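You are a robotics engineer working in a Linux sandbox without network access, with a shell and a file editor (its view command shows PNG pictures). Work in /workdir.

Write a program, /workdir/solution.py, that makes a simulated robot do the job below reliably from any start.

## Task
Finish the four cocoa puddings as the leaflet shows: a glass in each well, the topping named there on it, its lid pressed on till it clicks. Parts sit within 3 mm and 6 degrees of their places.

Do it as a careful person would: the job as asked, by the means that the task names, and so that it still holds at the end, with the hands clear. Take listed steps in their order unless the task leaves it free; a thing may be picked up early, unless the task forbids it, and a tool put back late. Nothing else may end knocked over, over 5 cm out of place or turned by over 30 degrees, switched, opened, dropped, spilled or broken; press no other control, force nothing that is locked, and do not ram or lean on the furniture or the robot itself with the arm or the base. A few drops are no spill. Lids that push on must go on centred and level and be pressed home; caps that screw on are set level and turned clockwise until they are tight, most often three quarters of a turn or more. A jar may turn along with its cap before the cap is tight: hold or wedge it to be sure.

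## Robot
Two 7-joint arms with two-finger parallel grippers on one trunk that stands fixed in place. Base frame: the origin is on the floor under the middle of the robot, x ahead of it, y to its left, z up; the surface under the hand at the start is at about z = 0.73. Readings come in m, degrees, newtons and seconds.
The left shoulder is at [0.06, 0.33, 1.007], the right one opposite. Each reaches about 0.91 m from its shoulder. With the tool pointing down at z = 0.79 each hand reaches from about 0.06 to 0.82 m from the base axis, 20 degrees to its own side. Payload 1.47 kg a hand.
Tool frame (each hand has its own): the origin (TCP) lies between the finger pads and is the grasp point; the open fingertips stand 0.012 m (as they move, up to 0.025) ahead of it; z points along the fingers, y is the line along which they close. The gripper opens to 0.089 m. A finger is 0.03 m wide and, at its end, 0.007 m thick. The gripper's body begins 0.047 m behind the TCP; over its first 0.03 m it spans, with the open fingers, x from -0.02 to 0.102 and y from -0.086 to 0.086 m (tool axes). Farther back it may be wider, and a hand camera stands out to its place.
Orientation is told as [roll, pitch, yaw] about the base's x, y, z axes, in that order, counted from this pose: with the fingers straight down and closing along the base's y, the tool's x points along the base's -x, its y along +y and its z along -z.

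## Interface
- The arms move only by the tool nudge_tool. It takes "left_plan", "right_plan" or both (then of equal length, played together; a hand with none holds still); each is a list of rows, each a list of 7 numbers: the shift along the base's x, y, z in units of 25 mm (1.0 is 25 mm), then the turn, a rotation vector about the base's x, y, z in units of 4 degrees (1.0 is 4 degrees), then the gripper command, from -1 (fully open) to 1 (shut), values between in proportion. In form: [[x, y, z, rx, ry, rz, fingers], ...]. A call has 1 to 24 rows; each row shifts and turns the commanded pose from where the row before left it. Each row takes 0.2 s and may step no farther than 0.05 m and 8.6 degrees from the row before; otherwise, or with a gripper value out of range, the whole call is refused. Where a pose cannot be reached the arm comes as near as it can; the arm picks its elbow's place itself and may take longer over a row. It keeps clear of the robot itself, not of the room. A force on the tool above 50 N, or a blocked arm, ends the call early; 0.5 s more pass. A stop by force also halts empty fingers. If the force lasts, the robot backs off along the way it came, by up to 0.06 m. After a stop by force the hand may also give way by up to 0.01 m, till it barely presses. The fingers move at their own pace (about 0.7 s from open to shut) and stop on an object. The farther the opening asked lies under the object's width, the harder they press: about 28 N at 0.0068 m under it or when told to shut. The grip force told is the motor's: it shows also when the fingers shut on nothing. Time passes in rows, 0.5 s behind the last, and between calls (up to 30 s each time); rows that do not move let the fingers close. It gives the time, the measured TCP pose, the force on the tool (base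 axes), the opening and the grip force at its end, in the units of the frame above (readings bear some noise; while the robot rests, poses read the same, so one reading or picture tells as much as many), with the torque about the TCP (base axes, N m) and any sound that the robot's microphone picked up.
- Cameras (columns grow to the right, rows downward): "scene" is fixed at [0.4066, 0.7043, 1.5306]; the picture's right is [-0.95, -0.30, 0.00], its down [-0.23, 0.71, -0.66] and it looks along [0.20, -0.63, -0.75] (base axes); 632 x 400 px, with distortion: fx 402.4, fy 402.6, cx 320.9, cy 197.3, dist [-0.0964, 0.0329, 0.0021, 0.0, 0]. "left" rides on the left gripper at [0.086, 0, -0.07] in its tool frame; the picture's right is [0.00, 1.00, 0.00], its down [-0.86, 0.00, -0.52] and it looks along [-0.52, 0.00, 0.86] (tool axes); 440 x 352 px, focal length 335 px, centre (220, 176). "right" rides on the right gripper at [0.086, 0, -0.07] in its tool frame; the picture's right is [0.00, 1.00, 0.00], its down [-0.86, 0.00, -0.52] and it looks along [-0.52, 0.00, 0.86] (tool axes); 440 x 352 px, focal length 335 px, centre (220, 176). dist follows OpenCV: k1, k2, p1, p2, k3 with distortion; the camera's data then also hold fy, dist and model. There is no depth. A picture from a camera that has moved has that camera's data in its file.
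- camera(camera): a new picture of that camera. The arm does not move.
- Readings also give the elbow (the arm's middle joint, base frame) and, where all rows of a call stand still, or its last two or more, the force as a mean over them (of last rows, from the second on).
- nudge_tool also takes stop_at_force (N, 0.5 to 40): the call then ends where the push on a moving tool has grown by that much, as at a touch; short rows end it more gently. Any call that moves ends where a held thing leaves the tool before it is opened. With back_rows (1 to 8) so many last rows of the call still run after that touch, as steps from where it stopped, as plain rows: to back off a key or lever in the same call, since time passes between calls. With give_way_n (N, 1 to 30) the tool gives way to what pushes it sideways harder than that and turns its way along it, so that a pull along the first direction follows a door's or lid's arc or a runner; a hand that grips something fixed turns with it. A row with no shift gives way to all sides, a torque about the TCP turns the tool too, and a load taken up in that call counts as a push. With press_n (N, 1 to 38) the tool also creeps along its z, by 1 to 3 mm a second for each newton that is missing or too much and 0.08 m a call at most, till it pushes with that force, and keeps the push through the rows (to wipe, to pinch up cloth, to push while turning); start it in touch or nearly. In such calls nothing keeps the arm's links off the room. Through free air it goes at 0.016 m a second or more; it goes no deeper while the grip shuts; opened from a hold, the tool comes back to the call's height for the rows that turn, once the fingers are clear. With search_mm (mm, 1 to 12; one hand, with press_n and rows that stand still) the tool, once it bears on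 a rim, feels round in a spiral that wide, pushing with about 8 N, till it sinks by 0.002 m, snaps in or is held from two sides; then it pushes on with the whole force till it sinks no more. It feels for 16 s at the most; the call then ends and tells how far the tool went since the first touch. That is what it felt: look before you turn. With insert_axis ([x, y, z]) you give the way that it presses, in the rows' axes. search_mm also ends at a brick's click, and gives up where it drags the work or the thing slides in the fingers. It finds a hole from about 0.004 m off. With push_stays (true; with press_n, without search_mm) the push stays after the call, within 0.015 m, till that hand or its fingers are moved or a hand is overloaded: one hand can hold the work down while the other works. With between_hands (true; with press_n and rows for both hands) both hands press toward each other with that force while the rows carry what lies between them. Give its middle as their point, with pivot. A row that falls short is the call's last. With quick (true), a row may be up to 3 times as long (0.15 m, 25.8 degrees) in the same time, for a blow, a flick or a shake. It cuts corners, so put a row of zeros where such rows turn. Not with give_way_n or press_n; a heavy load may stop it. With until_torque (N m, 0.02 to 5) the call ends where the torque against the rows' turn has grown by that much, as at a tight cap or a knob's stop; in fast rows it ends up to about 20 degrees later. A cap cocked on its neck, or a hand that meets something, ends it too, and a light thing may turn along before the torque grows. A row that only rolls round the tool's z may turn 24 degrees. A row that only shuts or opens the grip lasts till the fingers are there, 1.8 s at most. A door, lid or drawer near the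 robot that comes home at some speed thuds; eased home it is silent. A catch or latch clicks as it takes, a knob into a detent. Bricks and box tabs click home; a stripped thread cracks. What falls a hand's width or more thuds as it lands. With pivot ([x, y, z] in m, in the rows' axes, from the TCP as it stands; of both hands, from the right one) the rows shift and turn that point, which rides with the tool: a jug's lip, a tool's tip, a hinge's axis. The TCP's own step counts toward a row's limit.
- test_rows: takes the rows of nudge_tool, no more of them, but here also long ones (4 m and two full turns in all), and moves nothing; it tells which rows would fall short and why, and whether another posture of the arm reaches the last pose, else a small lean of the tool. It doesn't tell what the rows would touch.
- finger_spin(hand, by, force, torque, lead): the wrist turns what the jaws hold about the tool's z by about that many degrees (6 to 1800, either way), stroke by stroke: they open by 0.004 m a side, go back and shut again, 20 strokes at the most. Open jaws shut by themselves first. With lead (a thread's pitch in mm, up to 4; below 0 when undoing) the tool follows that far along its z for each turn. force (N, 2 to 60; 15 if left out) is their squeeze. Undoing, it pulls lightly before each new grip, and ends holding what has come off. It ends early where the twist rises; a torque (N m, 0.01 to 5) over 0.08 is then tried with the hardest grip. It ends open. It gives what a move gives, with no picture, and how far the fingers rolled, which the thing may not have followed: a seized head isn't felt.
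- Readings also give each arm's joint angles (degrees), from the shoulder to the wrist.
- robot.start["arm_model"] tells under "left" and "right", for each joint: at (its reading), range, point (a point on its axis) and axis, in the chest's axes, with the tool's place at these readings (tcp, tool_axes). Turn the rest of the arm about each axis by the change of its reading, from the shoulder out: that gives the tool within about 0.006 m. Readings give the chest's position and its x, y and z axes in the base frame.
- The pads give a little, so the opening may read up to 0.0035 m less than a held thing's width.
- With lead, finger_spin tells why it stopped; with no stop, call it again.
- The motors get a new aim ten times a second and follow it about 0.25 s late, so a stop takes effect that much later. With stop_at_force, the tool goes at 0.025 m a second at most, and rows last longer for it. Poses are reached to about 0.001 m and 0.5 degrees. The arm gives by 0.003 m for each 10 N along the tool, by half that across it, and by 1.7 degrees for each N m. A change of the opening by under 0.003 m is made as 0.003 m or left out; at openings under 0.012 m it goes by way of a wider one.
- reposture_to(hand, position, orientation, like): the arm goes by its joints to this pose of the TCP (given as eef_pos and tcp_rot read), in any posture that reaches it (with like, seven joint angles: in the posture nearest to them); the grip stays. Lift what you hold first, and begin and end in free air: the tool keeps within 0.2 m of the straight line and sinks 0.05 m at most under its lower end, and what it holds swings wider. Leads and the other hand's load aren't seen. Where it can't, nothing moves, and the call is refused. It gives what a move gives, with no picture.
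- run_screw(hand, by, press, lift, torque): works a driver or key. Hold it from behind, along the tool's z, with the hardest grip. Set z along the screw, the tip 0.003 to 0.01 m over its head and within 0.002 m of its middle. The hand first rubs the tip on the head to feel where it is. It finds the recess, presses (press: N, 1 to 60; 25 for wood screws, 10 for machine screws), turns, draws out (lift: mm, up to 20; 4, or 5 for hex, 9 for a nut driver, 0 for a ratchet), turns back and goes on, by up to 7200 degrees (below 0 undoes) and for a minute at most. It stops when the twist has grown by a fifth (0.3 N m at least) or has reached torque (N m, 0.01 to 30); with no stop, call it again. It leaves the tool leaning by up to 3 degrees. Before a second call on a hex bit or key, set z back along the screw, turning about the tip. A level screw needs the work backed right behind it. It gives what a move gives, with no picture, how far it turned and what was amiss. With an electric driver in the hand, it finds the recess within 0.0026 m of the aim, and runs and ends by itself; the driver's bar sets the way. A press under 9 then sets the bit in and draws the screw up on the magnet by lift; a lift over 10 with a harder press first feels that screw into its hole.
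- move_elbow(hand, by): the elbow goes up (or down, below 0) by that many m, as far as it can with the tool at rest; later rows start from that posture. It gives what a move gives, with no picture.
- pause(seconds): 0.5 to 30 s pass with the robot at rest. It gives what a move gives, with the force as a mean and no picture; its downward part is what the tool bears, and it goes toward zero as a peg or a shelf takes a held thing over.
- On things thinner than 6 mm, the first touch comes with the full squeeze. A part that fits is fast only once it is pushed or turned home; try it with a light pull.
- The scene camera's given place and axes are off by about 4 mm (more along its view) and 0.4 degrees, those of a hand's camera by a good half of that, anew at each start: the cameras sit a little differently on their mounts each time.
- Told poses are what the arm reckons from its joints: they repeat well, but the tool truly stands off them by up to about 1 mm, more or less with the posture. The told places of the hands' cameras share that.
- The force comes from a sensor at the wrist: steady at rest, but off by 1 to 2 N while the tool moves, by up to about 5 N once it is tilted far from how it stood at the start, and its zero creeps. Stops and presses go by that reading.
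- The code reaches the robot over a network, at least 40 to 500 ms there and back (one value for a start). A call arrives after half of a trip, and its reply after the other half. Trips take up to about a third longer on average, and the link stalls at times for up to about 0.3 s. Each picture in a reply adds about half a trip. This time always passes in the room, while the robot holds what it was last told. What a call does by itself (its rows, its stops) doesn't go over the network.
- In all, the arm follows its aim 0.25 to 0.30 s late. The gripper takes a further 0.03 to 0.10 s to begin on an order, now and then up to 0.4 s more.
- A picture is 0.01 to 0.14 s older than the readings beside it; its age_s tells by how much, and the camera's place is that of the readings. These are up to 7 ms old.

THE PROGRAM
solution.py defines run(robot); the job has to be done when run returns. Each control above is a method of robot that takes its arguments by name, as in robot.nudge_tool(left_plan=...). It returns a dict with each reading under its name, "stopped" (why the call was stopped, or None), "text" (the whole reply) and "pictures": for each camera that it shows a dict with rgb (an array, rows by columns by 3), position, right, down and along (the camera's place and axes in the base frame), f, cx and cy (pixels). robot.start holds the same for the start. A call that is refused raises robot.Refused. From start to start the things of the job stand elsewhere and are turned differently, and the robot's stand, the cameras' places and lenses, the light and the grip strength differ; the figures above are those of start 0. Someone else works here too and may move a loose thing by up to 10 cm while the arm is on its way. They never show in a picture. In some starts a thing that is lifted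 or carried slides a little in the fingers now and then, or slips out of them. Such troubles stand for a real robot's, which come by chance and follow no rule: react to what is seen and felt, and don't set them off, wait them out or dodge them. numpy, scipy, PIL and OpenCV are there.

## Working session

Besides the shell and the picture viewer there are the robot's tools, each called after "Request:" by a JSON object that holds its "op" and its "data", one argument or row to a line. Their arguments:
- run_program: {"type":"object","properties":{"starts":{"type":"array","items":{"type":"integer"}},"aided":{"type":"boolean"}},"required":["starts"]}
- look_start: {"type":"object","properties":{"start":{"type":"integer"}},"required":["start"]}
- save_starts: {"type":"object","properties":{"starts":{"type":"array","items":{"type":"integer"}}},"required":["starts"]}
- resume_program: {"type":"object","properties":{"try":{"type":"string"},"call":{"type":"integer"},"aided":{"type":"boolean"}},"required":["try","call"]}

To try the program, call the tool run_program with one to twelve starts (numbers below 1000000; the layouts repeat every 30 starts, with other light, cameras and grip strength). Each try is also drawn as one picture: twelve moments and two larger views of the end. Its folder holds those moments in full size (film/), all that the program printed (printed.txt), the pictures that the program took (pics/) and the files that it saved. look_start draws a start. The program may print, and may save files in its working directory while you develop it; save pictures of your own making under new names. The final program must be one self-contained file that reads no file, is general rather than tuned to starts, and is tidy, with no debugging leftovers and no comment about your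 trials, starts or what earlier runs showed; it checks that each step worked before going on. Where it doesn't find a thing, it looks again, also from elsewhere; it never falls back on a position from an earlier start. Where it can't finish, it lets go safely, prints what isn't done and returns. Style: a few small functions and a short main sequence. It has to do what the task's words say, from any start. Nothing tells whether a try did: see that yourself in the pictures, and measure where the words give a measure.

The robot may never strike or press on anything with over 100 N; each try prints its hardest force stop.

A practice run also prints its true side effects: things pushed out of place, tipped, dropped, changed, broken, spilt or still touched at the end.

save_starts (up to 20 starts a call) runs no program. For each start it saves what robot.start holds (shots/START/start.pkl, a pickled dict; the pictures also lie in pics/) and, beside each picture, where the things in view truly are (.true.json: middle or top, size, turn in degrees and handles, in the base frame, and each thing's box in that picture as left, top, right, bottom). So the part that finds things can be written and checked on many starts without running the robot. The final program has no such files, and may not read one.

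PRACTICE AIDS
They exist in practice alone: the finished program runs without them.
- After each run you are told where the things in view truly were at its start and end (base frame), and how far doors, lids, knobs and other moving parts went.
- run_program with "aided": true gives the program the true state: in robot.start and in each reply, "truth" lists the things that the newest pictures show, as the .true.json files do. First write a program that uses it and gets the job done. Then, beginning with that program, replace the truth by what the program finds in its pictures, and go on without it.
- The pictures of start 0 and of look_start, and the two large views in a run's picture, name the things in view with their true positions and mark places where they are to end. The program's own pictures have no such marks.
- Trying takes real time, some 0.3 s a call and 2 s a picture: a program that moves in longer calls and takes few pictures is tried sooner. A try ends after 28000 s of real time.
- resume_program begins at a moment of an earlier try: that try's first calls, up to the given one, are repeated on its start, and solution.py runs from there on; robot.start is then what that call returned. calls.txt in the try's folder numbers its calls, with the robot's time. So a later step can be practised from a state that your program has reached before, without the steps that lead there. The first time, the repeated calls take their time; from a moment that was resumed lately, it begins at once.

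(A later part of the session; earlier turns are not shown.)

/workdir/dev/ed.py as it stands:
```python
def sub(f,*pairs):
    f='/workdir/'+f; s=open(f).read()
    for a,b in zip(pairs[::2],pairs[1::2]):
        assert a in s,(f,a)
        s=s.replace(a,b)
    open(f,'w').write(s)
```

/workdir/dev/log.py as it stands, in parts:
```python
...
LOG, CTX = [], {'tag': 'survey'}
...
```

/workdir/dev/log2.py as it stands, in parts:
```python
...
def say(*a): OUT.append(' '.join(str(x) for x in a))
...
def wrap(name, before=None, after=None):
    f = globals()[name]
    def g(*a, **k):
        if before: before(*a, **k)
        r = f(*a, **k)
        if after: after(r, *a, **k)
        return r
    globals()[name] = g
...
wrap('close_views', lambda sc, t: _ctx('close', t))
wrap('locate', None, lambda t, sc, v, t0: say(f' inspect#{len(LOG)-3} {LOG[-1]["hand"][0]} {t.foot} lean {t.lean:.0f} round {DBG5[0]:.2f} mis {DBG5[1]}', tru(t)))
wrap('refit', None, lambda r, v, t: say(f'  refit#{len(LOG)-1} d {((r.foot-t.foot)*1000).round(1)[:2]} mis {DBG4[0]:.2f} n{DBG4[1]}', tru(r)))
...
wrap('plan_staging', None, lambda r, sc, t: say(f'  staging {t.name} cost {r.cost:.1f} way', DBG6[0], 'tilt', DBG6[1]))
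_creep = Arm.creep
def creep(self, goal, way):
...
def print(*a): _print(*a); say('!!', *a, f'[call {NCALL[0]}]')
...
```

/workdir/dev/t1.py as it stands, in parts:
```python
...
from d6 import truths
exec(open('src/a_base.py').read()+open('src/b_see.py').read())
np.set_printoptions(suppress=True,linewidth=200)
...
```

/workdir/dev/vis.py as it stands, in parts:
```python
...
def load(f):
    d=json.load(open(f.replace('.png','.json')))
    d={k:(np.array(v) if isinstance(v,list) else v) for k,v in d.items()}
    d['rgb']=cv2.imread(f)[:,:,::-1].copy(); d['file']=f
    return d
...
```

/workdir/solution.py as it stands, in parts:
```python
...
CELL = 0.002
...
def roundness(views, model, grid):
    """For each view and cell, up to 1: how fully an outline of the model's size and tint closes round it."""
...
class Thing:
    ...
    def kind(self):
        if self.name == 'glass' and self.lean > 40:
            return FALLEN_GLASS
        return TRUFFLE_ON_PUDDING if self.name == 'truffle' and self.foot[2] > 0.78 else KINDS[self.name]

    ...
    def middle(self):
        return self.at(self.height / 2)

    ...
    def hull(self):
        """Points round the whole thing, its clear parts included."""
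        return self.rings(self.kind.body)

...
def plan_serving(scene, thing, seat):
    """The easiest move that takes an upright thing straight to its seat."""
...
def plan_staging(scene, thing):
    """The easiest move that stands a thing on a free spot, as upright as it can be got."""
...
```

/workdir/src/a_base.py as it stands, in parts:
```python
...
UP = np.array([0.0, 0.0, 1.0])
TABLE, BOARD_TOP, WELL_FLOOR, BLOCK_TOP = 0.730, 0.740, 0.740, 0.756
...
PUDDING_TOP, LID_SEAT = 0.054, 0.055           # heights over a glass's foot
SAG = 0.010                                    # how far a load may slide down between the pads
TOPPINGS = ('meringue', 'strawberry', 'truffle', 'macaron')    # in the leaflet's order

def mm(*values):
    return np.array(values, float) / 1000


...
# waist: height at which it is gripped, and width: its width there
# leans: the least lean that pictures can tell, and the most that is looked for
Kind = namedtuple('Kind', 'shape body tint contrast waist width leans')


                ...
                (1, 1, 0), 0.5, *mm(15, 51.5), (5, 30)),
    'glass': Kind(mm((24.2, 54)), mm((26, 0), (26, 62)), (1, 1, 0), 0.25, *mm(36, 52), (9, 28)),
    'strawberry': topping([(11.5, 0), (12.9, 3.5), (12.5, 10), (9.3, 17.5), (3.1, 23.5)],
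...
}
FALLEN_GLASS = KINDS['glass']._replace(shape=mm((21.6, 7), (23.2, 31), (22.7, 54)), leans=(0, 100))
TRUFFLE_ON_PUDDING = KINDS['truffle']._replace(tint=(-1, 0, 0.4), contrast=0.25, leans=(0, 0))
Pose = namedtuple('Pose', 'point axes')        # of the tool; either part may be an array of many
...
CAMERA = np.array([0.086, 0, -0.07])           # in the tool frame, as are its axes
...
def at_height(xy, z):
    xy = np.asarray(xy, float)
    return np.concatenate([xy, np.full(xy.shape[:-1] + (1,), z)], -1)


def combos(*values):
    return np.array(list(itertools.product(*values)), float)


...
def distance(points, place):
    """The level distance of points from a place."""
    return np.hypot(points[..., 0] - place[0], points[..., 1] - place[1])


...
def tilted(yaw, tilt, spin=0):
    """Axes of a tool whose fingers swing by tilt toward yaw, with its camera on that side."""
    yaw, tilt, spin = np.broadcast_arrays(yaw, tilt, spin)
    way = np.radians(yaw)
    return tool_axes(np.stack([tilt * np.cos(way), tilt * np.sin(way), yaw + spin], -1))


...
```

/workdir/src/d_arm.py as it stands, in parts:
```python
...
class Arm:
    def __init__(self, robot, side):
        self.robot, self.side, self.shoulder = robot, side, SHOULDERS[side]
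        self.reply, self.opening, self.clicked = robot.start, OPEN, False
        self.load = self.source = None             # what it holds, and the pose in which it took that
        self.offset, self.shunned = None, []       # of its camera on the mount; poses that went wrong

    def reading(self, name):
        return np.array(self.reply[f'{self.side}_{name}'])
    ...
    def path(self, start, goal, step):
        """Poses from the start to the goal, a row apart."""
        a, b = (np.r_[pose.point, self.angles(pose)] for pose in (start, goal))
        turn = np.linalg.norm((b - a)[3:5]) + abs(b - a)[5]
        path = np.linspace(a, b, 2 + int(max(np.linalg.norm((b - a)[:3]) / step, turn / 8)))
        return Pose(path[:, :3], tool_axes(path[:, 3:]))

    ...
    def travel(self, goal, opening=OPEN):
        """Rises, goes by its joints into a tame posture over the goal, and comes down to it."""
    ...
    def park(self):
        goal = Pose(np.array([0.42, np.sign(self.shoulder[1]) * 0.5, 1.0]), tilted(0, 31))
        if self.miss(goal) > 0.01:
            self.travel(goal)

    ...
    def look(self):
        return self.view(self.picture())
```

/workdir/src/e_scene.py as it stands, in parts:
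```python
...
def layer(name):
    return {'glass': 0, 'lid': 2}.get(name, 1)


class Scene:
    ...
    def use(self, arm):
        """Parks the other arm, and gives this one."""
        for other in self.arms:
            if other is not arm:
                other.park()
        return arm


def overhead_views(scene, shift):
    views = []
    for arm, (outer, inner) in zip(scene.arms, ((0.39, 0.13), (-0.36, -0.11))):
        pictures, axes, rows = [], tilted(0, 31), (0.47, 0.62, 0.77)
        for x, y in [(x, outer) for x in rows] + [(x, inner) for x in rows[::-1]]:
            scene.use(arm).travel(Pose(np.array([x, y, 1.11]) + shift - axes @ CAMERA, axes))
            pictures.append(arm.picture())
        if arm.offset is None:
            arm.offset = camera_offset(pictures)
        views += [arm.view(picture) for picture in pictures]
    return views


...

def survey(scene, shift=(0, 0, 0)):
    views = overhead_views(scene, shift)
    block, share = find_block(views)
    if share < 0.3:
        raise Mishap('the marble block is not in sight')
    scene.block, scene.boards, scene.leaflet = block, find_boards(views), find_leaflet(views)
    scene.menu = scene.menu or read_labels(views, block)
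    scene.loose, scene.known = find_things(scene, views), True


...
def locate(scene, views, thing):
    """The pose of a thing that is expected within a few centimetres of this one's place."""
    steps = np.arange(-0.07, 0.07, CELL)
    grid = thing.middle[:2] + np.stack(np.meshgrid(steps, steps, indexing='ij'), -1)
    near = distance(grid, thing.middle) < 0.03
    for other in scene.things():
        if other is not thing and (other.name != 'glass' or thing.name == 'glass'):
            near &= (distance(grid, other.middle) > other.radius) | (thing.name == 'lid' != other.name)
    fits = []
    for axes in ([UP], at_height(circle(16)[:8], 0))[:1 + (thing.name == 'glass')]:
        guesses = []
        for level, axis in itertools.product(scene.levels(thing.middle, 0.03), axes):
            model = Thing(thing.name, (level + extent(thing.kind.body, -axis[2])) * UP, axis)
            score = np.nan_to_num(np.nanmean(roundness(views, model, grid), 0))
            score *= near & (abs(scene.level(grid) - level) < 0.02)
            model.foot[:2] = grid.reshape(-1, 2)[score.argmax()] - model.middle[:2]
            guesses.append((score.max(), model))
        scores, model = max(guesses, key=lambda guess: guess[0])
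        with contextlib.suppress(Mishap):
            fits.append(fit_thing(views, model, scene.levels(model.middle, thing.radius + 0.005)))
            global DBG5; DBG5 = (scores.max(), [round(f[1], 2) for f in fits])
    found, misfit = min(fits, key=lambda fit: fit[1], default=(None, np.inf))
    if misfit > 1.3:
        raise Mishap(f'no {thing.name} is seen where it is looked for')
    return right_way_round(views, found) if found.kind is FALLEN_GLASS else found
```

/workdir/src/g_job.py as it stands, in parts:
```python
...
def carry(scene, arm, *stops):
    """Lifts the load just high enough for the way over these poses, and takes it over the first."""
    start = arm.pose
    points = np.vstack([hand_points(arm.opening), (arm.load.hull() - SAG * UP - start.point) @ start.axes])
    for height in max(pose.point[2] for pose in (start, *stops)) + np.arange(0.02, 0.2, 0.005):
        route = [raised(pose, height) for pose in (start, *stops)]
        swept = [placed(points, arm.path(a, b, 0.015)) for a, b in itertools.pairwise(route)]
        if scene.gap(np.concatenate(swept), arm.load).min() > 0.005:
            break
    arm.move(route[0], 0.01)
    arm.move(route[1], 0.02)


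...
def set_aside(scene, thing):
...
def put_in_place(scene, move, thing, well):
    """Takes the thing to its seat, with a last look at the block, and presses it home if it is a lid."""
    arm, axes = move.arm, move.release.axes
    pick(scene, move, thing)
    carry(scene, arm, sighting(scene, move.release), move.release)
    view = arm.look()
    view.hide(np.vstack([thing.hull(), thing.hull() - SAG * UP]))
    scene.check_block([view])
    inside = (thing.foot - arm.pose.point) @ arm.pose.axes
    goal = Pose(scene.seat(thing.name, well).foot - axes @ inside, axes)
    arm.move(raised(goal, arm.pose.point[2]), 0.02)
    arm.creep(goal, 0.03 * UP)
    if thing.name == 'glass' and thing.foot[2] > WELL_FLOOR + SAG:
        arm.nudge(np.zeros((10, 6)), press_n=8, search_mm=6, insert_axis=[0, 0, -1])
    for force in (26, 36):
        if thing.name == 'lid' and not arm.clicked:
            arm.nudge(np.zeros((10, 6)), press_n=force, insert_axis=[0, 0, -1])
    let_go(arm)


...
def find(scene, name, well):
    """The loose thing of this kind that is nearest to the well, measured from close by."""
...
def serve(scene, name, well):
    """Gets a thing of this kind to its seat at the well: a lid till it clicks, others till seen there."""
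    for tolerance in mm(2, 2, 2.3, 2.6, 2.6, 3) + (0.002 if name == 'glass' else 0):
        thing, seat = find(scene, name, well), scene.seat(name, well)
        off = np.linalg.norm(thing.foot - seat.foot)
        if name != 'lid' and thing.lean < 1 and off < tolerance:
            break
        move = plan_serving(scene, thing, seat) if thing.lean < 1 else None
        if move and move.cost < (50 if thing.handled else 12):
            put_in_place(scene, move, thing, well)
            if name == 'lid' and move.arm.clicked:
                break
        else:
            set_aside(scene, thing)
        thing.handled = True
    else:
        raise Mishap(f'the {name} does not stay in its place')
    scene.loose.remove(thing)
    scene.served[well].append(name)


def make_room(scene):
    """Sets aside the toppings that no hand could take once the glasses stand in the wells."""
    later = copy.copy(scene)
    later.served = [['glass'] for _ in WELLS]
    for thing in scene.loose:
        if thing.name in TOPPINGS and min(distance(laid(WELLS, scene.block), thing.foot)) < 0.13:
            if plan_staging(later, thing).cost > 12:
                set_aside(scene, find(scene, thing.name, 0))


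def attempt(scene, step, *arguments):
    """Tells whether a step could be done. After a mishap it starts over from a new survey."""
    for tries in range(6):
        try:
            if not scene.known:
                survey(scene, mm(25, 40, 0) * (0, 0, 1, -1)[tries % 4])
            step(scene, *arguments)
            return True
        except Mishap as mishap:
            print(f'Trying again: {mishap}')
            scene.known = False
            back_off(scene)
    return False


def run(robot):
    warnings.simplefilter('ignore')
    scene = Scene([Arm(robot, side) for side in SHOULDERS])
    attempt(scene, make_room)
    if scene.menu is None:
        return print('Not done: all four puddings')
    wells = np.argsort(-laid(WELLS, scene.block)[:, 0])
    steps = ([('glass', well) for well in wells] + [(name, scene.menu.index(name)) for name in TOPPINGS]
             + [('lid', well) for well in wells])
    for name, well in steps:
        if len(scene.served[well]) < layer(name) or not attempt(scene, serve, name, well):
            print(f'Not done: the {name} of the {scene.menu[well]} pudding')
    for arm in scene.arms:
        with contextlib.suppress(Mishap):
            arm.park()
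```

```bash
cd /workdir && cat > /tmp/e.py <<'EOF'
import sys; sys.path.insert(0,'dev')
from ed import sub
sub('src/a_base.py',
"leans=(0, 100))","leans=(20, 100))",
"SAG = 0.010                                    # how far a load may slide down between the pads\n","",
"# leans: the least lean that pictures can tell, and the most that is looked for\nKind = namedtuple('Kind', 'shape body tint contrast waist width leans')",
"# leans: the least lean that pictures can tell, and the most that is looked for\n# sag: how far it may slide down between the pads and still be held\nKind = namedtuple('Kind', 'shape body tint contrast waist width leans sag', defaults=[0.010])",
"*mm(36, 52), (9, 28)),","*mm(36, 52), (9, 28), 0.024),")
sub('src/d_arm.py',
"        self.offset, self.shunned = None, []       # of its camera on the mount; poses that went wrong\n",
"        self.offset, self.shunned = None, []       # of its camera on the mount; poses that went wrong\n        self.drift = np.zeros(3)                   # by which what it sets down misses the aim\n")
sub('src/e_scene.py',
"""def overhead_views(scene, shift):
    views = []
    for arm, (outer, inner) in zip(scene.arms, ((0.39, 0.13), (-0.36, -0.11))):
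        pictures, axes, rows = [], tilted(0, 31), (0.47, 0.62, 0.77)
        for x, y in [(x, outer) for x in rows] + [(x, inner) for x in rows[::-1]]:
            scene.use(arm).travel(Pose(np.array([x, y, 1.11]) + shift - axes @ CAMERA, axes))
""",
"""def overhead(place):
    \"\"\"The pose in which a hand's camera looks straight down on a place.\"\"\"
    axes = tilted(0, 31)
    return Pose(at_height(place, 1.11) - axes @ CAMERA, axes)


def patch(place):
    \"\"\"A grid of cells round a place.\"\"\"
    steps = np.arange(-0.07, 0.07, CELL)
    return place[:2] + np.stack(np.meshgrid(steps, steps, indexing='ij'), -1)


def overhead_views(scene, shift):
    views = []
    for arm, (outer, inner) in zip(scene.arms, ((0.39, 0.13), (-0.36, -0.11))):
        pictures, rows = [], (0.47, 0.62, 0.77)
        for place in np.vstack([combos(rows, [outer]), combos(rows[::-1], [inner])]):
            scene.use(arm).travel(overhead(place + shift))
""",
"def survey(scene, shift=(0, 0, 0)):","def survey(scene, shift):",
"""    steps = np.arange(-0.07, 0.07, CELL)
    grid = thing.middle[:2] + np.stack(np.meshgrid(steps, steps, indexing='ij'), -1)
    near =""","""    grid = patch(thing.middle)
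    near =""")
sub('src/g_job.py',
"(arm.load.hull() - SAG * UP - start.point)","(arm.load.hull() - arm.load.kind.sag * UP - start.point)",
"thing.hull() - SAG * UP]","thing.hull() - thing.kind.sag * UP]",
"thing.foot[2] > WELL_FLOOR + SAG:","thing.foot[2] > WELL_FLOOR + 0.01:",
"well).foot - axes @ inside, axes)","well).foot - arm.drift - axes @ inside, axes)",
"""    for tolerance in mm(2, 2, 2.3, 2.6, 2.6, 3) + (0.002 if name == 'glass' else 0):
        thing, seat = find(scene, name, well), scene.seat(name, well)
        off = np.linalg.norm(thing.foot - seat.foot)
        if name != 'lid' and thing.lean < 1 and off < tolerance:
            break
        move = plan_serving(scene, thing, seat) if thing.lean < 1 else None
        if move and move.cost < (50 if thing.handled else 12):
            put_in_place(scene, move, thing, well)
            if name == 'lid' and move.arm.clicked:
                break
        else:
""",
"""    placer, tolerance = None, 0.004 if name == 'glass' else 0.0015
    for _ in range(8):
        thing, seat = find(scene, name, well), scene.seat(name, well)
        off = np.linalg.norm(thing.foot - seat.foot)
        if placer and name in TOPPINGS and off < 0.004:
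            placer.drift += (thing.foot - seat.foot) / 2
        if name != 'lid' and thing.lean < 1 and off < tolerance:
            break
        move = plan_serving(scene, thing, seat) if thing.lean < 1 else None
        if move and move.cost < (50 if thing.handled else 12):
            put_in_place(scene, move, thing, well)
            placer, tolerance = move.arm, tolerance + 0.0003
            if name == 'lid' and placer.clicked:
                break
        else:
""",
"""            if plan_staging(later, thing).cost > 12:
                set_aside(scene, find(scene, thing.name, 0))
""",
"""            if plan_staging(later, find(scene, thing.name, 0)).cost > 12:
                set_aside(scene, thing)


def last_look(scene):
    \"\"\"Strikes off every lid that does not show on its glass, seen from high above.\"\"\"
    arm = min(scene.arms, key=lambda arm: distance(arm.shoulder, scene.block))
    scene.use(arm).travel(overhead(scene.block[:2]))
    views = [arm.look()]
    for well, names in enumerate(scene.served):
        seat = scene.seat('lid', well)
        grid = patch(seat.foot)
        score = np.nanmax(roundness(views, seat, grid)[0, distance(grid, seat.foot) < 0.005])
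        global DBG8; DBG8 = globals().get('DBG8', []) + [round(float(score), 2)]
        if 'lid' in names and score < 0.2:
            names.remove('lid')
""",
"mm(25, 40, 0) * (0, 0, 1, -1)","mm(25, 40) * (0, 0, 1, -1)",
"""        if len(scene.served[well]) < layer(name) or not attempt(scene, serve, name, well):
            print(f'Not done: the {name} of the {scene.menu[well]} pudding')
    for arm in scene.arms:
        with contextlib.suppress(Mishap):
            arm.park()
""",
"""        if len(scene.served[well]) == layer(name):
            attempt(scene, serve, name, well)
    attempt(scene, last_look)
    for name, well in steps:
        if name not in scene.served[well]:
            print(f'Not done: the {name} of the {scene.menu[well]} pudding')
""")
sub('dev/log2.py', "_creep = Arm.creep", "wrap('last_look', lambda sc: (CTX.clear(), CTX.update(tag='last')), lambda r, sc: say('LAST', DBG8, [a.drift * 1000 for a in sc.arms]))\n_creep = Arm.creep",
"mis {DBG5[1]}", "mis {[float(x) for x in DBG5[1]]}")
EOF
python3 /tmp/e.py; grep -n "SAG" src/*.py
cat > dev/brief.sh <<'EOF'
#!/bin/bash
# compact view of dev.txt for runs
for s in "$@"; do d=$(ls -d /workdir/runs/*_start$s | tail -1); echo "#### $d"; grep -E "^==|MOVE|OFFSET|!!|SEARCH|SLIP|staging|creep False|LAST|^calls|lean [1-9][0-9]* round|thud|held err \[[^]]* (-?[3-9]\.|-?[0-9]{2}\.)[0-9]* *\]|Traceback|Error" $d/dev.txt | sed -E 's/ at \[.*hold/ hold/; s/ call [0-9]+ cost/ /; s/ t=[0-9.]+ call/ c/; s/nudge_tool.*SEARCH/SEARCH/; s/block d.*held err/HELD/; s/ way .*//; s/ well / w/; s/ hold.*//; s/creep False miss/stop/; s/inspect(#[0-9]+) [lr] \[.*\] lean ([0-9]+) round.*\] T/\1 lean \2 T/' | awk '/^==/{printf "\n"} {printf "%s |", $0}' | tr -s ' ' ; echo; done
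EOF
chmod +x dev/brief.sh; dev/brief.sh 123; dev/build.sh dev/log.py dev/log2.py; python3 -m pyflakes solution.py 2>/dev/null | head
```

```text
#### /workdir/runs/016_start123
 staging truffle cost 1.1 |
== glass w1 c 26 | MOVE 0.5 left [0 5 0] -> [-20 5 0] | OFFSET 1.4 [-1.4 -0. 0. ] |
== glass w0 c 73 | MOVE 0.5 left [0 0 0] -> [-10 0 0] | OFFSET 0.2 [-0.2 -0.1 0. ] |
== glass w3 c 121 | MOVE 0.5 left [10 0 0] -> [-20 0 0] | OFFSET 0.8 [-0.5 0.7 0. ] |
== glass w2 c 167 | MOVE 0.5 left [10 0 0] -> [-10 0 0] | stop [ 0.5 -0.2 13. ] | [200] SEARCH | OFFSET 0.4 [0. 0.4 0. ] |
== meringue w1 c 212 | MOVE 3.3 left [-40 30 0] -> [-20 30 0] | OFFSET 0.8 [-0.8 0. 0. ] |
== strawberry w0 c 264 | #52 lean 142 T139 | staging strawberry cost 9.2 | MOVE 9.2 right [172 -32 -1] -> [40 65 0] | MOVE 4.3 left [ 0 20 0] -> [-10 20 0] | OFFSET 1.6 [-1.3 -0.9 0. ] |
== truffle w3 c 353 | MOVE 3.0 right [40 30 0] -> [40 30 0] | OFFSET 0.3 [ 0.2 -0.1 0. ] |
== macaron w2 c 404 | MOVE 2.9 right [20 25 0] -> [50 25 0] | OFFSET 1.3 [ 0.6 -1.1 0. ] |
== lid w1 c 454 |!! Trying again: no lid is seen where it is looked for [call 464] |
== lid w1 c 492 | MOVE 0.8 left [-30 5 0] -> [-20 5 0] |
== lid w0 c 529 | MOVE 1.0 left [-50 10 0] -> [-10 10 0] | stop [-0.2 0. 0.1] |
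== lid w3 c 570 | MOVE 1.0 right [10 10 0] -> [40 10 0] |
== lid w2 c 610 | #110 lean 15 T12 | staging lid cost 2.0 | MOVE 2.0 right [-2 21 4] -> [20 35 0] | MOVE 1.2 left [-30 15 0] -> [-10 15 0] |calls 685 pictures 119 cpu 65 |
```

Request:
{"op": "run_program", "data": {
  "starts": [135,141,147,126],
  "aided": true
}}

```text
start 135: the program ran to its end; ended at 1253 s after 732 calls; force stops 0; side effects: none; picture: runs/017_start135/film.png
truly, at the start (base frame, m): marble serving block middle [0.698, 0.171, 0.743], turned -88.0 degrees; glass of cocoa pudding middle [0.616, 0.407, 0.771], turned -32.0 degrees; strawberry middle [0.782, -0.124, 0.752], turned 65.0 degrees; glass of cocoa pudding middle [0.607, 0.328, 0.771], turned -91.0 degrees; meringue middle [0.554, -0.01, 0.752], turned -90.0 degrees; glass of cocoa pudding middle [0.719, 0.414, 0.771], turned -91.0 degrees; pistachio macaron middle [0.53, -0.06, 0.749], turned -64.0 degrees; glass of cocoa pudding middle [0.692, 0.326, 0.771], turned -78.0 degrees; chocolate truffle middle [0.636, 0.063, 0.742], turned -144.0 degrees; dome lid middle [0.645, -0.057, 0.757], turned -90.0 degrees; dome lid middle [0.654, -0.133, 0.757], turned 7.0 degrees; dome lid middle [0.731, -0.01, 0.757], turned 68.0 degrees; dome lid middle [0.7, -0.259, 0.752], turned -84.0 degrees; glass board middle [0.668, 0.371, 0.735], turned -91.0 degrees; topping board middle [0.645, -0.1, 0.735], turned -90.0 degrees
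truly, at the end (base frame, m): marble serving block middle [0.698, 0.171, 0.743], turned -88.0 degrees; glass of cocoa pudding middle [0.664, 0.125, 0.771], turned -65.0 degrees; strawberry middle [0.756, 0.217, 0.806], turned 95.0 degrees; glass of cocoa pudding middle [0.756, 0.216, 0.771], turned -122.0 degrees; meringue middle [0.757, 0.129, 0.806], turned -78.0 degrees; glass of cocoa pudding middle [0.661, 0.213, 0.771], turned -109.0 degrees; pistachio macaron middle [0.661, 0.213, 0.803], turned -33.0 degrees; glass of cocoa pudding middle [0.758, 0.127, 0.771], turned -97.0 degrees; chocolate truffle middle [0.665, 0.127, 0.805], turned 22.0 degrees; dome lid middle [0.756, 0.216, 0.811], turned -54.0 degrees; dome lid middle [0.664, 0.125, 0.811], turned 25.0 degrees; dome lid middle [0.758, 0.127, 0.811], turned 81.0 degrees; dome lid middle [0.661, 0.213, 0.811], turned -32.0 degrees; pudding leaflet middle [0.925, 0.103, 0.863], turned -92.0 degrees; glass board middle [0.668, 0.371, 0.735], turned -91.0 degrees; topping board middle [0.645, -0.1, 0.735], turned -90.0 degrees

start 141: the program ran to its end; ended at 1162 s after 623 calls; force stops 0; side effects: none; picture: runs/017_start141/film.png
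truly, at the start (base frame, m): marble serving block middle [0.696, 0.068, 0.743], turned -90.0 degrees; glass of cocoa pudding middle [0.596, 0.315, 0.771], turned -83.0 degrees; strawberry middle [0.803, -0.223, 0.752], turned -141.0 degrees; glass of cocoa pudding middle [0.606, 0.228, 0.771], turned -83.0 degrees; meringue middle [0.662, 0.22, 0.752], turned -177.0 degrees; glass of cocoa pudding middle [0.679, 0.322, 0.771], turned 16.0 degrees; pistachio macaron middle [0.658, -0.355, 0.739], turned 129.0 degrees; glass of cocoa pudding middle [0.715, 0.24, 0.771], turned -83.0 degrees; chocolate truffle middle [0.79, -0.115, 0.751], turned -126.0 degrees; dome lid middle [0.681, -0.153, 0.757], turned -30.0 degrees; dome lid middle [0.65, -0.258, 0.757], turned 33.0 degrees; dome lid middle [0.581, -0.367, 0.747], turned 66.0 degrees; dome lid middle [0.784, -0.295, 0.757], turned -52.0 degrees; glass board middle [0.66, 0.278, 0.735], turned -83.0 degrees; topping board middle [0.665, -0.19, 0.735], turned -90.0 degrees
truly, at the end (base frame, m): marble serving block middle [0.696, 0.068, 0.743], turned -90.0 degrees; glass of cocoa pudding middle [0.66, 0.112, 0.771], turned -103.0 degrees; strawberry middle [0.753, 0.114, 0.806], turned -101.0 degrees; glass of cocoa pudding middle [0.754, 0.113, 0.771], turned -117.0 degrees; meringue middle [0.754, 0.024, 0.806], turned 173.0 degrees; glass of cocoa pudding middle [0.661, 0.024, 0.771], turned -14.0 degrees; pistachio macaron middle [0.659, 0.111, 0.803], turned 170.0 degrees; glass of cocoa pudding middle [0.754, 0.025, 0.771], turned -75.0 degrees; chocolate truffle middle [0.66, 0.025, 0.805], turned -115.0 degrees; dome lid middle [0.754, 0.025, 0.811], turned -13.0 degrees; dome lid middle [0.754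, 0.113, 0.811], turned 45.0 degrees; dome lid middle [0.66, 0.112, 0.811], turned 108.0 degrees; dome lid middle [0.661, 0.024, 0.811], turned -18.0 degrees; pudding leaflet middle [0.937, 0.065, 0.863], turned -90.0 degrees; glass board middle [0.66, 0.278, 0.735], turned -83.0 degrees; topping board middle [0.665, -0.19, 0.735], turned -90.0 degrees
Trying again: no lid is seen where it is looked for

start 147: the program ran to its end; ended at 1245 s after 683 calls; force stops 0; side effects: none; picture: runs/017_start147/film.png
truly, at the start (base frame, m): marble serving block middle [0.66, 0.162, 0.743], turned -88.0 degrees; glass of cocoa pudding middle [0.584, 0.418, 0.771], turned -102.0 degrees; strawberry middle [0.632, 0.012, 0.752], turned -97.0 degrees; glass of cocoa pudding middle [0.542, 0.332, 0.771], turned -93.0 degrees; meringue middle [0.447, -0.049, 0.742], turned -35.0 degrees; glass of cocoa pudding middle [0.656, 0.415, 0.771], turned -93.0 degrees; pistachio macaron middle [0.55, -0.257, 0.739], turned -38.0 degrees; glass of cocoa pudding middle [0.652, 0.327, 0.771], turned -93.0 degrees; chocolate truffle middle [0.585, 0.017, 0.751], turned -115.0 degrees; dome lid middle [0.615, -0.047, 0.757], turned -90.0 degrees; dome lid middle [0.608, -0.16, 0.757], turned 112.0 degrees; dome lid middle [0.722, -0.017, 0.757], turned -85.0 degrees; dome lid middle [0.788, -0.214, 0.752], turned -165.0 degrees; topping board middle [0.615, -0.09, 0.735], turned -90.0 degrees; glass board middle [0.604, 0.373, 0.735], turned -93.0 degrees
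truly, at the end (base frame, m): marble serving block middle [0.66, 0.162, 0.743], turned -88.0 degrees; glass of cocoa pudding middle [0.624, 0.205, 0.771], turned -122.0 degrees; strawberry middle [0.718, 0.209, 0.806], turned -146.0 degrees; glass of cocoa pudding middle [0.717, 0.208, 0.771], turned -103.0 degrees; meringue middle [0.72, 0.12, 0.806], turned -51.0 degrees; glass of cocoa pudding middle [0.626, 0.117, 0.771], turned -121.0 degrees; pistachio macaron middle [0.622, 0.205, 0.803], turned 4.0 degrees; glass of cocoa pudding middle [0.72, 0.12, 0.771], turned -114.0 degrees; chocolate truffle middle [0.626, 0.117, 0.805], turned -104.0 degrees; dome lid middle [0.717, 0.208, 0.811], turned -70.0 degrees; dome lid middle [0.626, 0.117, 0.811], turned 133.0 degrees; dome lid middle [0.72, 0.12, 0.811], turned -71.0 degrees; dome lid middle [0.624, 0.205, 0.811], turned -124.0 degrees; pudding leaflet middle [0.877, 0.176, 0.863], turned -90.0 degrees; glass board middle [0.604, 0.373, 0.735], turned -93.0 degrees; topping board middle [0.615, -0.09, 0.735], turned -90.0 degrees
Trying again: the meringue does not show where it is looked for

start 126: the program ran to its end; ended at 1101 s after 692 calls; force stops 0; side effects: none; picture: runs/017_start126/film.png
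truly, at the start (base frame, m): marble serving block middle [0.615, 0.165, 0.743], turned -90.0 degrees; glass of cocoa pudding middle [0.547, 0.429, 0.771], turned -94.0 degrees; strawberry middle [0.723, -0.247, 0.741], turned 58.0 degrees; glass of cocoa pudding middle [0.541, 0.341, 0.771], turned -94.0 degrees; meringue middle [0.604, 0.052, 0.746], turned -143.0 degrees; glass of cocoa pudding middle [0.657, 0.421, 0.771], turned -94.0 degrees; pistachio macaron middle [0.562, -0.245, 0.739], turned 18.0 degrees; glass of cocoa pudding middle [0.65, 0.333, 0.771], turned -94.0 degrees; chocolate truffle middle [0.516, -0.241, 0.741], turned -7.0 degrees; dome lid middle [0.615, -0.047, 0.757], turned -90.0 degrees; dome lid middle [0.674, -0.134, 0.757], turned 153.0 degrees; dome lid middle [0.506, -0.122, 0.757], turned 180.0 degrees; dome lid middle [0.792, -0.164, 0.752], turned 12.0 degrees; topping board middle [0.615, -0.09, 0.735], turned -90.0 degrees; glass board middle [0.604, 0.381, 0.735], turned -94.0 degrees
truly, at the end (base frame, m): marble serving block middle [0.615, 0.165, 0.743], turned -90.0 degrees; glass of cocoa pudding middle [0.58, 0.209, 0.771], turned -116.0 degrees; strawberry middle [0.673, 0.209, 0.806], turned 41.0 degrees; glass of cocoa pudding middle [0.673, 0.122, 0.771], turned -114.0 degrees; meringue middle [0.672, 0.122, 0.806], turned -65.0 degrees; glass of cocoa pudding middle [0.58, 0.122, 0.771], turned -123.0 degrees; pistachio macaron middle [0.58, 0.21, 0.803], turned 57.0 degrees; glass of cocoa pudding middle [0.673, 0.209, 0.771], turned -105.0 degrees; chocolate truffle middle [0.579, 0.123, 0.805], turned 44.0 degrees; dome lid middle [0.673, 0.209, 0.811], turned -70.0 degrees; dome lid middle [0.673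, 0.122, 0.811], turned 173.0 degrees; dome lid middle [0.58, 0.209, 0.811], turned -144.0 degrees; dome lid middle [0.58, 0.122, 0.811], turned 43.0 degrees; glass board middle [0.604, 0.381, 0.735], turned -94.0 degrees; pudding leaflet middle [0.886, 0.132, 0.863], turned -91.0 degrees; topping board middle [0.615, -0.09, 0.735], turned -90.0 degrees
```

```bash
cd /workdir; dev/brief.sh 135 141 147 126
```

```text
#### /workdir/runs/017_start135
 #12 lean 146 T142 | staging truffle cost 7.6 |
== glass w1 c 35 | MOVE 0.8 left [ 0 20 0] -> [-20 20 0] | stop [ 0.1 -0.1 14.7] | [68] SEARCH | OFFSET 2.3 [-0.6 -2.2 0. ] |
== glass w0 c 81 | MOVE 0.9 left [20 15 0] -> [-10 15 0] | stop [-0.2 0.8 12.6] | [114] SEARCH | OFFSET 2.1 [ 0.4 -2.1 0. ] |
== glass w3 c 127 | MOVE 0.5 left [10 5 0] -> [-20 5 0] | stop [ 0.1 -0.2 13.6] | [159] SEARCH | OFFSET 1.6 [-1.1 -1.1 0. ] |
== glass w2 c 172 | MOVE 0.6 left [10 5 0] -> [-10 5 0] | stop [ 0.2 0.1 13.5] | [205] SEARCH | OFFSET 0.7 [-0.3 -0.6 0. ] |
== meringue w1 c 218 | MOVE 3.3 left [-30 30 0] -> [-20 30 0] | OFFSET 1.7 [-1.4 -1. 0. ] |
== strawberry w0 c 270 | staging strawberry cost 1.9 | MOVE 1.9 right [20 30 0] -> [40 30 0] | MOVE 4.1 left [-20 30 0] -> [-10 30 0] | OFFSET 1.3 [ 0.2 -1.3 0. ] |
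== truffle w3 c 359 | #67 lean 146 T142 | staging truffle cost 7.1 | MOVE 7.1 left [94 -1 -1] -> [20 65 0] | #71 lean 82 T82 | staging truffle cost 4.3 | MOVE 4.3 left [ 21 8 -11] -> [ 0 65 0] | MOVE 2.9 left [10 30 0] -> [-20 30 0] | OFFSET 1.3 [0.1 1.3 0. ] |
== macaron w2 c 488 | MOVE 0.8 left [-40 0 0] -> [-10 0 0] | OFFSET 1.5 [ 1. -1.1 0. ] |
== lid w1 c 534 | MOVE 2.2 left [-30 30 0] -> [-20 30 0] |
== lid w0 c 573 | MOVE 1.4 left [-50 15 0] -> [-10 15 0] |
== lid w3 c 614 | MOVE 2.2 left [-40 30 0] -> [-20 30 0] | HELD [-0.4 -2.4 5.3] T0 | stop [-0.3 -0.4 4.9] |
== lid w2 c 654 | #106 lean 10 T10 | staging lid cost 1.4 | MOVE 1.4 right [10 2 10] -> [60 0 0] | MOVE 0.5 left [-10 0 0] -> [-10 0 0] |LAST [0.86, 0.74, 0.91, 0.78] [array([-0.058, -1.101, 0. ]), array([0., 0., 0.])] |calls 732 pictures 116 cpu 48 |
#### /workdir/runs/017_start141
 staging meringue cost 1.2 |
== glass w1 c 35 | MOVE 1.6 left [-30 25 0] -> [-20 25 0] | stop [ 0.5 0.3 12.7] | [69] SEARCH | OFFSET 1.4 [-1.4 0.4 0. ] |
== glass w0 c 82 | MOVE 1.1 left [10 20 0] -> [-20 20 0] | stop [0.1 0.1 0.9] | OFFSET 1.1 [-0.2 -1.1 0. ] |
== glass w3 c 130 | MOVE 0.6 left [ 0 10 0] -> [-30 10 0] | stop [ 0.5 0.5 13.5] | [163] SEARCH | OFFSET 0.3 [-0.2 -0.2 0. ] |
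== glass w2 c 176 | MOVE 0.5 left [0 0 0] -> [-20 0 0] | stop [ 0.2 0.4 12.9] | [208] SEARCH | OFFSET 0.8 [-0.5 -0.6 0. ] |
== meringue w1 c 221 | MOVE 3.2 left [-10 30 0] -> [-20 30 0] | OFFSET 1.6 [-0.9 -1.3 0. ] |
== strawberry w0 c 275 | MOVE 7.0 right [-10 45 0] -> [30 45 0] | OFFSET 1.0 [-1. -0.2 0. ] |
== truffle w3 c 328 | MOVE 2.9 right [20 30 0] -> [30 30 0] | OFFSET 1.3 [-0.1 -1.3 0. ] |
== macaron w2 c 380 | MOVE 2.9 right [ 0 25 0] -> [40 25 0] | OFFSET 0.8 [ 0.2 -0.8 0. ] |
== lid w1 c 429 |!! Trying again: no lid is seen where it is looked for [call 439] |
== lid w1 c 467 | MOVE 2.5 right [10 35 0] -> [30 35 0] |
== lid w0 c 503 | MOVE 4.0 right [10 40 0] -> [30 40 0] | HELD [ 0.2 -0.7 4.9] T1 | stop [-0.3 0.1 9.9] |
== lid w3 c 540 | MOVE 1.3 right [ 0 20 0] -> [30 20 0] |
== lid w2 c 579 | MOVE 2.0 right [ 0 20 0] -> [40 20 0] | stop [ 0. -0.7 0.7] |LAST [0.88, 0.75, 0.9, 0.86] [array([-0.474, -0.646, 0. ]), array([-0.449, -1.102, 0. ])] |calls 623 pictures 115 cpu 55 |
#### /workdir/runs/017_start147
 staging strawberry cost 1.4 | staging truffle cost 0.9 |
== glass w1 c 45 | MOVE 0.7 left [ 0 15 0] -> [-20 15 0] | stop [ 0.2 -0.2 0.5] | OFFSET 1.3 [ 1.3 -0.3 0. ] |
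== glass w0 c 94 | MOVE 0.6 left [ 0 10 0] -> [-10 10 0] | stop [ 0.4 -0.2 14. ] | [126] SEARCH | OFFSET 0.7 [0.5 0.5 0. ] |
== glass w3 c 139 | MOVE 0.5 left [10 0 0] -> [-20 0 0] | stop [ 0.3 -0.1 12.5] | [171] SEARCH | OFFSET 0.5 [-0.3 0.4 0. ] |
== glass w2 c 184 | MOVE 0.5 left [10 0 0] -> [-10 0 0] | OFFSET 0.3 [-0.2 -0.2 0. ] |
== meringue w1 c 232 | #50 lean 113 T0 | staging meringue cost 3.1 | MOVE 3.1 right [ 45 -4 -10] -> [60 65 0] |!! Trying again: the meringue does not show where it is looked for [call 249] |
== meringue w1 c 279 | MOVE 4.5 right [50 35 0] -> [30 35 0] | OFFSET 0.3 [0.1 0.3 0. ] |
== strawberry w0 c 331 | MOVE 6.8 left [40 20 0] -> [-10 20 0] | OFFSET 1.0 [0.8 0.6 0. ] |
== truffle w3 c 384 | MOVE 3.1 right [30 20 0] -> [40 20 0] | OFFSET 0.2 [-0.2 -0.1 0. ] |
== macaron w2 c 437 | MOVE 3.4 left [-50 30 0] -> [-10 30 0] | OFFSET 1.3 [-1.2 -0.7 0. ] |
== lid w1 c 488 | MOVE 2.1 left [-30 25 0] -> [-20 25 0] |
== lid w0 c 527 | MOVE 0.9 left [-30 10 0] -> [-10 10 0] | stop [ 0.4 -0.4 3.1] |
== lid w3 c 567 | MOVE 1.3 right [20 20 0] -> [40 20 0] |
== lid w2 c 607 | #113 lean 11 T11 | staging lid cost 1.9 | MOVE 1.9 right [-2 25 3] -> [20 35 0] | MOVE 1.3 left [-30 20 0] -> [-10 20 0] |LAST [0.73, 0.66, 0.81, 0.61] [array([-0.197, -0.037, 0. ]), array([-0.057, 0.094, 0. ])] |calls 683 pictures 123 cpu 62 |
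#### /workdir/runs/017_start126
 #12 lean 38 T38 | staging meringue cost 5.0 |
== glass w0 c 35 | MOVE 0.5 left [0 0 0] -> [-10 0 0] | stop [0.3 0.1 8.9] | OFFSET 0.3 [-0.2 0.3 0. ] |
== glass w1 c 81 | MOVE 0.5 left [0 5 0] -> [-20 5 0] | stop [ 0.2 -0.3 13.2] | [114] SEARCH | OFFSET 0.7 [-0.2 -0.7 0. ] |
== glass w2 c 127 | MOVE 0.5 left [10 0 0] -> [-10 0 0] | stop [-0.1 -0.2 12.8] | [159] SEARCH | OFFSET 0.7 [-0.3 -0.7 0. ] |
== glass w3 c 172 | MOVE 0.5 left [10 0 0] -> [-20 0 0] | stop [ 0.3 0.7 12.6] | [205] SEARCH | OFFSET 0.8 [-0.3 -0.8 0. ] |
== meringue w1 c 217 | #47 lean 38 T38 | staging meringue cost 4.4 | MOVE 4.4 left [-90 13 -2] -> [ 0 -20 0] | MOVE 3.2 left [ 0 30 0] -> [-20 30 0] | OFFSET 1.4 [-1.1 -0.8 0. ] |
== strawberry w0 c 308 | #59 lean 107 T112 | staging strawberry cost 4.4 | MOVE 4.4 right [-86 -12 5] -> [40 65 0] | MOVE 4.3 left [ 0 20 0] -> [-10 20 0] | OFFSET 0.1 [ 0.1 -0.1 0. ] |
== truffle w3 c 395 | MOVE 3.6 left [-70 30 0] -> [-20 30 0] | OFFSET 0.6 [-0.6 -0.2 0. ] |
== macaron w2 c 447 | MOVE 3.4 left [-50 30 0] -> [-10 30 0] | OFFSET 0.6 [0.4 0.4 0. ] |
== lid w0 c 496 | MOVE 0.9 left [-30 10 0] -> [-10 10 0] |
== lid w1 c 535 | MOVE 2.3 right [20 30 0] -> [40 30 0] |
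== lid w2 c 575 | MOVE 0.5 left [-50 0 0] -> [-10 0 0] |
== lid w3 c 615 | #102 lean 12 T11 | staging lid cost 2.0 | MOVE 2.0 right [ 9 33 2] -> [20 45 0] | MOVE 1.0 right [20 10 0] -> [40 10 0] |LAST [0.88, 0.82, 0.88, 0.78] [array([-0.6 , -0.377, 0. ]), array([0., 0., 0.])] |calls 692 pictures 112 cpu 43 |
```

View /workdir/runs/017_start135/film.png

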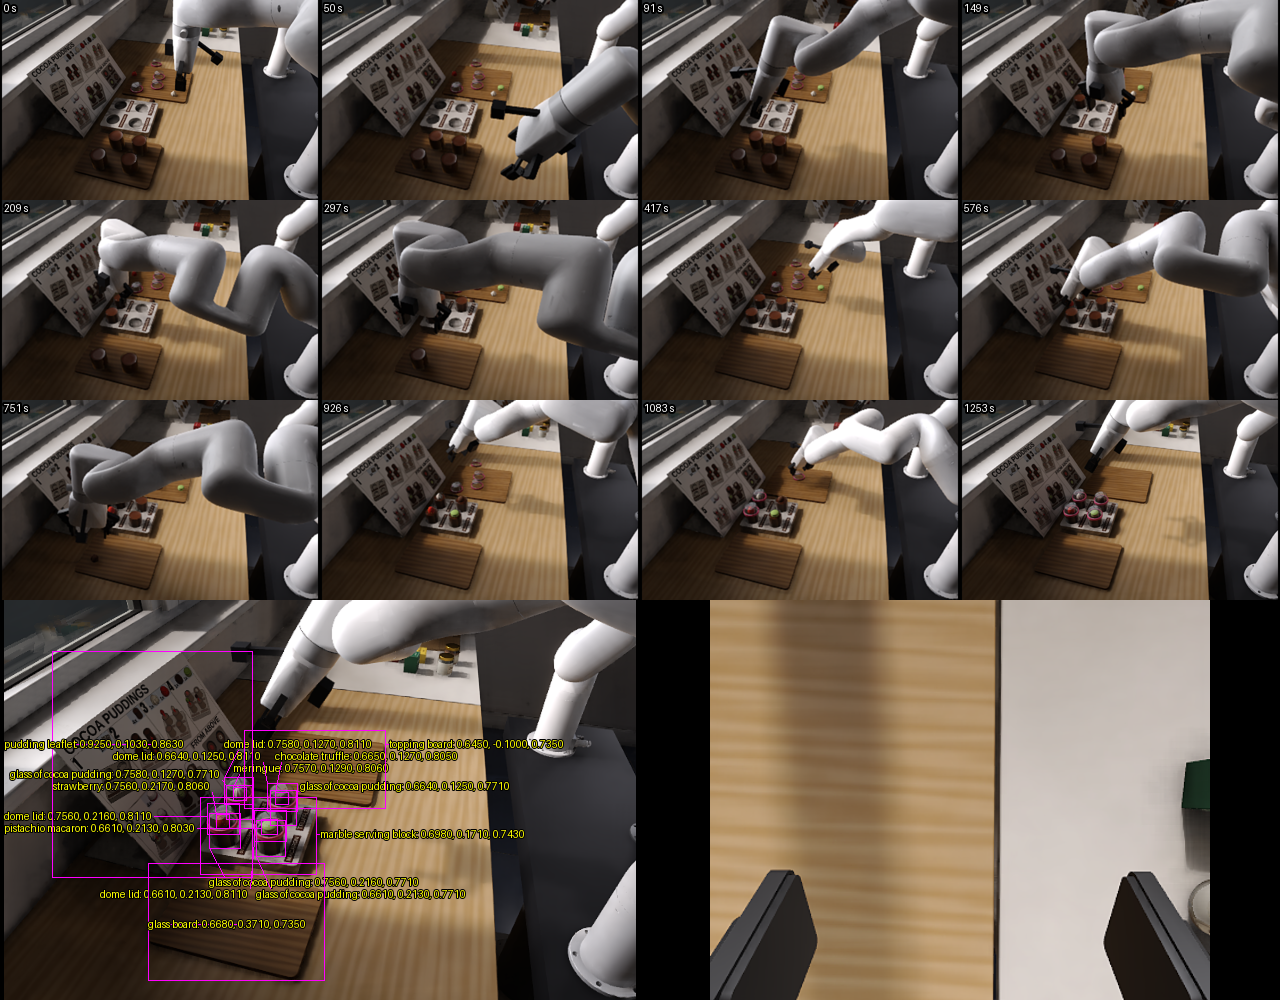

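```bash
cd /workdir && grep -h -m1 SURVEY runs/016*/dev.txt runs/017*/dev.txt | cut -c1-50; ls -d runs/016* runs/017*; grep -E "inspect|block d|OFFSET|^==" runs/017_start135/dev.txt | head -42 | cut -c1-130;  grep -A8 "== meringue" runs/017_start147/dev.txt | cut -c1-220
```

```text
SURVEY#0 12 [0.661 0.165 3.367] lid:518,-200 lid:7
SURVEY#0 12 [  0.618   0.159 270.452] lid:632,-48 
SURVEY#0 12 [  0.665   0.013 270.204] lid:666,-200
SURVEY#0 12 [  0.624   0.12  270.169] lid:596,-196
SURVEY#0 12 [  0.613   0.165 269.918] lid:506,-122
SURVEY#0 12 [  0.698   0.169 271.668] lid:646,-56 
SURVEY#0 12 [  0.695   0.067 270.431] lid:582,-368
SURVEY#0 12 [  0.661   0.163 271.796] lid:608,-158
runs/016_start120
runs/016_start123
runs/016_start133
runs/016_start137
runs/017_start126
runs/017_start135
runs/017_start141
runs/017_start147
 inspect#12 l [0.637 0.055 0.751] lean 146 round 0.83 mis [0.28] err [ 0.7 -2.  -0.2] T142
== glass well 1 t=65.1 call 35
 inspect#15 l [0.693 0.324 0.74 ] lean 0 round 0.37 mis [0.17, 0.19] err [ 1.1 -1.8  0. ] T0
  block d [-0.6 -2.1] share 0.49 err [-0.7 -3.8] held err [-2.3 -0.7  0.1] T1
 inspect#20 l [0.758 0.124 0.74 ] lean 0 round 0.42 mis [0.44, 0.42] err [-0.2 -2.9  0. ] T0
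  block d [1.8 1.4] share 0.71 err [ 1.1 -2.3] 
  OFFSET 2.3 [-0.6 -2.2  0. ]
== glass well 0 t=142.2 call 81
 inspect#23 l [0.608 0.326 0.74 ] lean 0 round 0.40 mis [0.21, 0.17] err [ 1.  -2.1  0. ] T0
  block d [-1.9 -1.8] share 0.54 err [-0.8 -4.1] held err [-1.2 -0.8  0. ] T1
 inspect#28 l [0.756 0.212 0.74 ] lean 0 round 0.41 mis [0.36, 0.38] err [ 0.7 -2.5  0. ] T0
  block d [1.4 2. ] share 0.74 err [ 0.6 -2.1] 
  OFFSET 2.1 [ 0.4 -2.1  0. ]
== glass well 3 t=216.3 call 127
 inspect#31 l [0.617 0.405 0.74 ] lean 0 round 0.41 mis [0.13, 0.15] err [ 0.7 -2.2  0. ] T0
  block d [-1.1 -1.3] share 0.45 err [-0.5 -3.4] held err [-0.7 -0.8 -0.9] T1
 inspect#36 l [0.663 0.123 0.74 ] lean 0 round 0.36 mis [0.32, 0.3] err [ 0.3 -2.4  0. ] T0
  block d [1.6 1.2] share 0.83 err [ 1.1 -2.3] 
  OFFSET 1.6 [-1.1 -1.1  0. ]
== glass well 2 t=290.3 call 172
 inspect#39 l [0.72  0.411 0.74 ] lean 0 round 0.44 mis [0.16, 0.16] err [ 1.1 -2.8  0. ] T0
  block d [-1.5 -0.8] share 0.53 err [-0.4 -3. ] held err [-1.  -1.1 -0.3] T0
 inspect#44 l [0.661 0.211 0.74 ] lean 0 round 0.35 mis [0.42, 1.13] err [-0.2 -2.3  0. ] T0
  block d [0.8 0.3] share 0.76 err [ 0.4 -2.7] 
  OFFSET 0.7 [-0.3 -0.6  0. ]
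== meringue well 1 t=367.4 call 218
 inspect#47 l [ 0.555 -0.013  0.74 ] lean 0 round 0.98 mis [0.26] err [ 0.5 -3.  -0.1] T0
  block d [-1.  -0.4] share 0.75 err [-0.6 -3. ] held err [ 0.  -3.4  0.3] T0
 inspect#52 l [0.757 0.125 0.794] lean 0 round 1.00 mis [0.23] err [-0.3 -2.5 -0.1] T0
  block d [1.4 0.9] share 0.60 err [ 0.9 -2.2] 
  OFFSET 1.7 [-1.4 -1.   0. ]
== strawberry well 0 t=451.2 call 270
 inspect#55 r [ 0.782 -0.123  0.74 ] lean 0 round 0.91 mis [0.22] err [ 0.2  0.6 -0.2] T0
 inspect#59 l [0.53  0.138 0.73 ] lean 0 round 0.96 mis [0.23] err [-0.2 -2.5 -0.2] T0
  block d [-1.8 -1.6] share 0.80 err [-0.9 -3.8] held err [-0.8 -2.1 -0.7] T1
 inspect#64 l [0.755 0.213 0.794] lean 0 round 0.80 mis [0.49] err [ 0.5 -2.7 -0.2] T0
  block d [1.5 1.8] share 0.64 err [ 0.6 -2. ] 
  OFFSET 1.3 [ 0.2 -1.3  0. ]
== truffle well 3 t=603.1 call 359
 inspect#67 l [0.637 0.055 0.751] lean 146 round 0.81 mis [0.23] err [ 0.6 -2.1  0.1] T142
 inspect#71 l [0.745 0.399 0.752] lean 82 round 0.71 mis [0.24] err [ 1.2 -1.6  1.7] T82
 inspect#75 l [0.746 0.401 0.74 ] lean 0 round 0.80 mis [0.13] err [ 0.9 -2.  -0.1] T0
== meringue well 1 t=419.8 call 232
 inspect#50 l [ 0.443 -0.069  0.745] lean 113 round 0.21 mis [0.38] err [ 34.1 -94.3  -2. ] T0
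  staging meringue cost 3.1 way [ 30.    110.     -0.008   0.001] tilt 65
  MOVE call 241 cost 3.1 right [ 45  -4 -10] -> [60 65  0] at [0.52 0.32 0.77] hold [-8. -1.]
!! Trying again: the meringue does not show where it is looked for [call 249]
SURVEY#54 8 [  0.661   0.163 271.918] lid:608,-158 lid:616,-46 lid:782,-210 lid:724,-16 str:634,14 mac:552,-260 mer:418,30 tru:586,18
== meringue well 1 t=496.1 call 279
 inspect#66 l [0.418 0.032 0.73 ] lean 0 round 0.88 mis [0.33] err [ 1.   0.  -0.1] T0
  MOVE call 288 cost 4.5 right [50 35  0] -> [30 35  0] at [0.72 0.12 0.83] hold [-12.  -3.]
  refit#69 d [-0.8  0.1] mis 0.28 n32 err [ 0.2  0.1 -0.1] T0
  creep True miss [ 0.9 -0.3  0. ]
  gripped 24.4 1.1N q [ 12  32  39 144  29 -28 -40]
  carried foot z 0.828 24.4 0.6N
  block d [-1.1 -0.7] share 0.78 err [-0.6  0.1] held err [-0.2  0.5  0.3] T0
  creep True miss [0.4 0.3 0.4]
```

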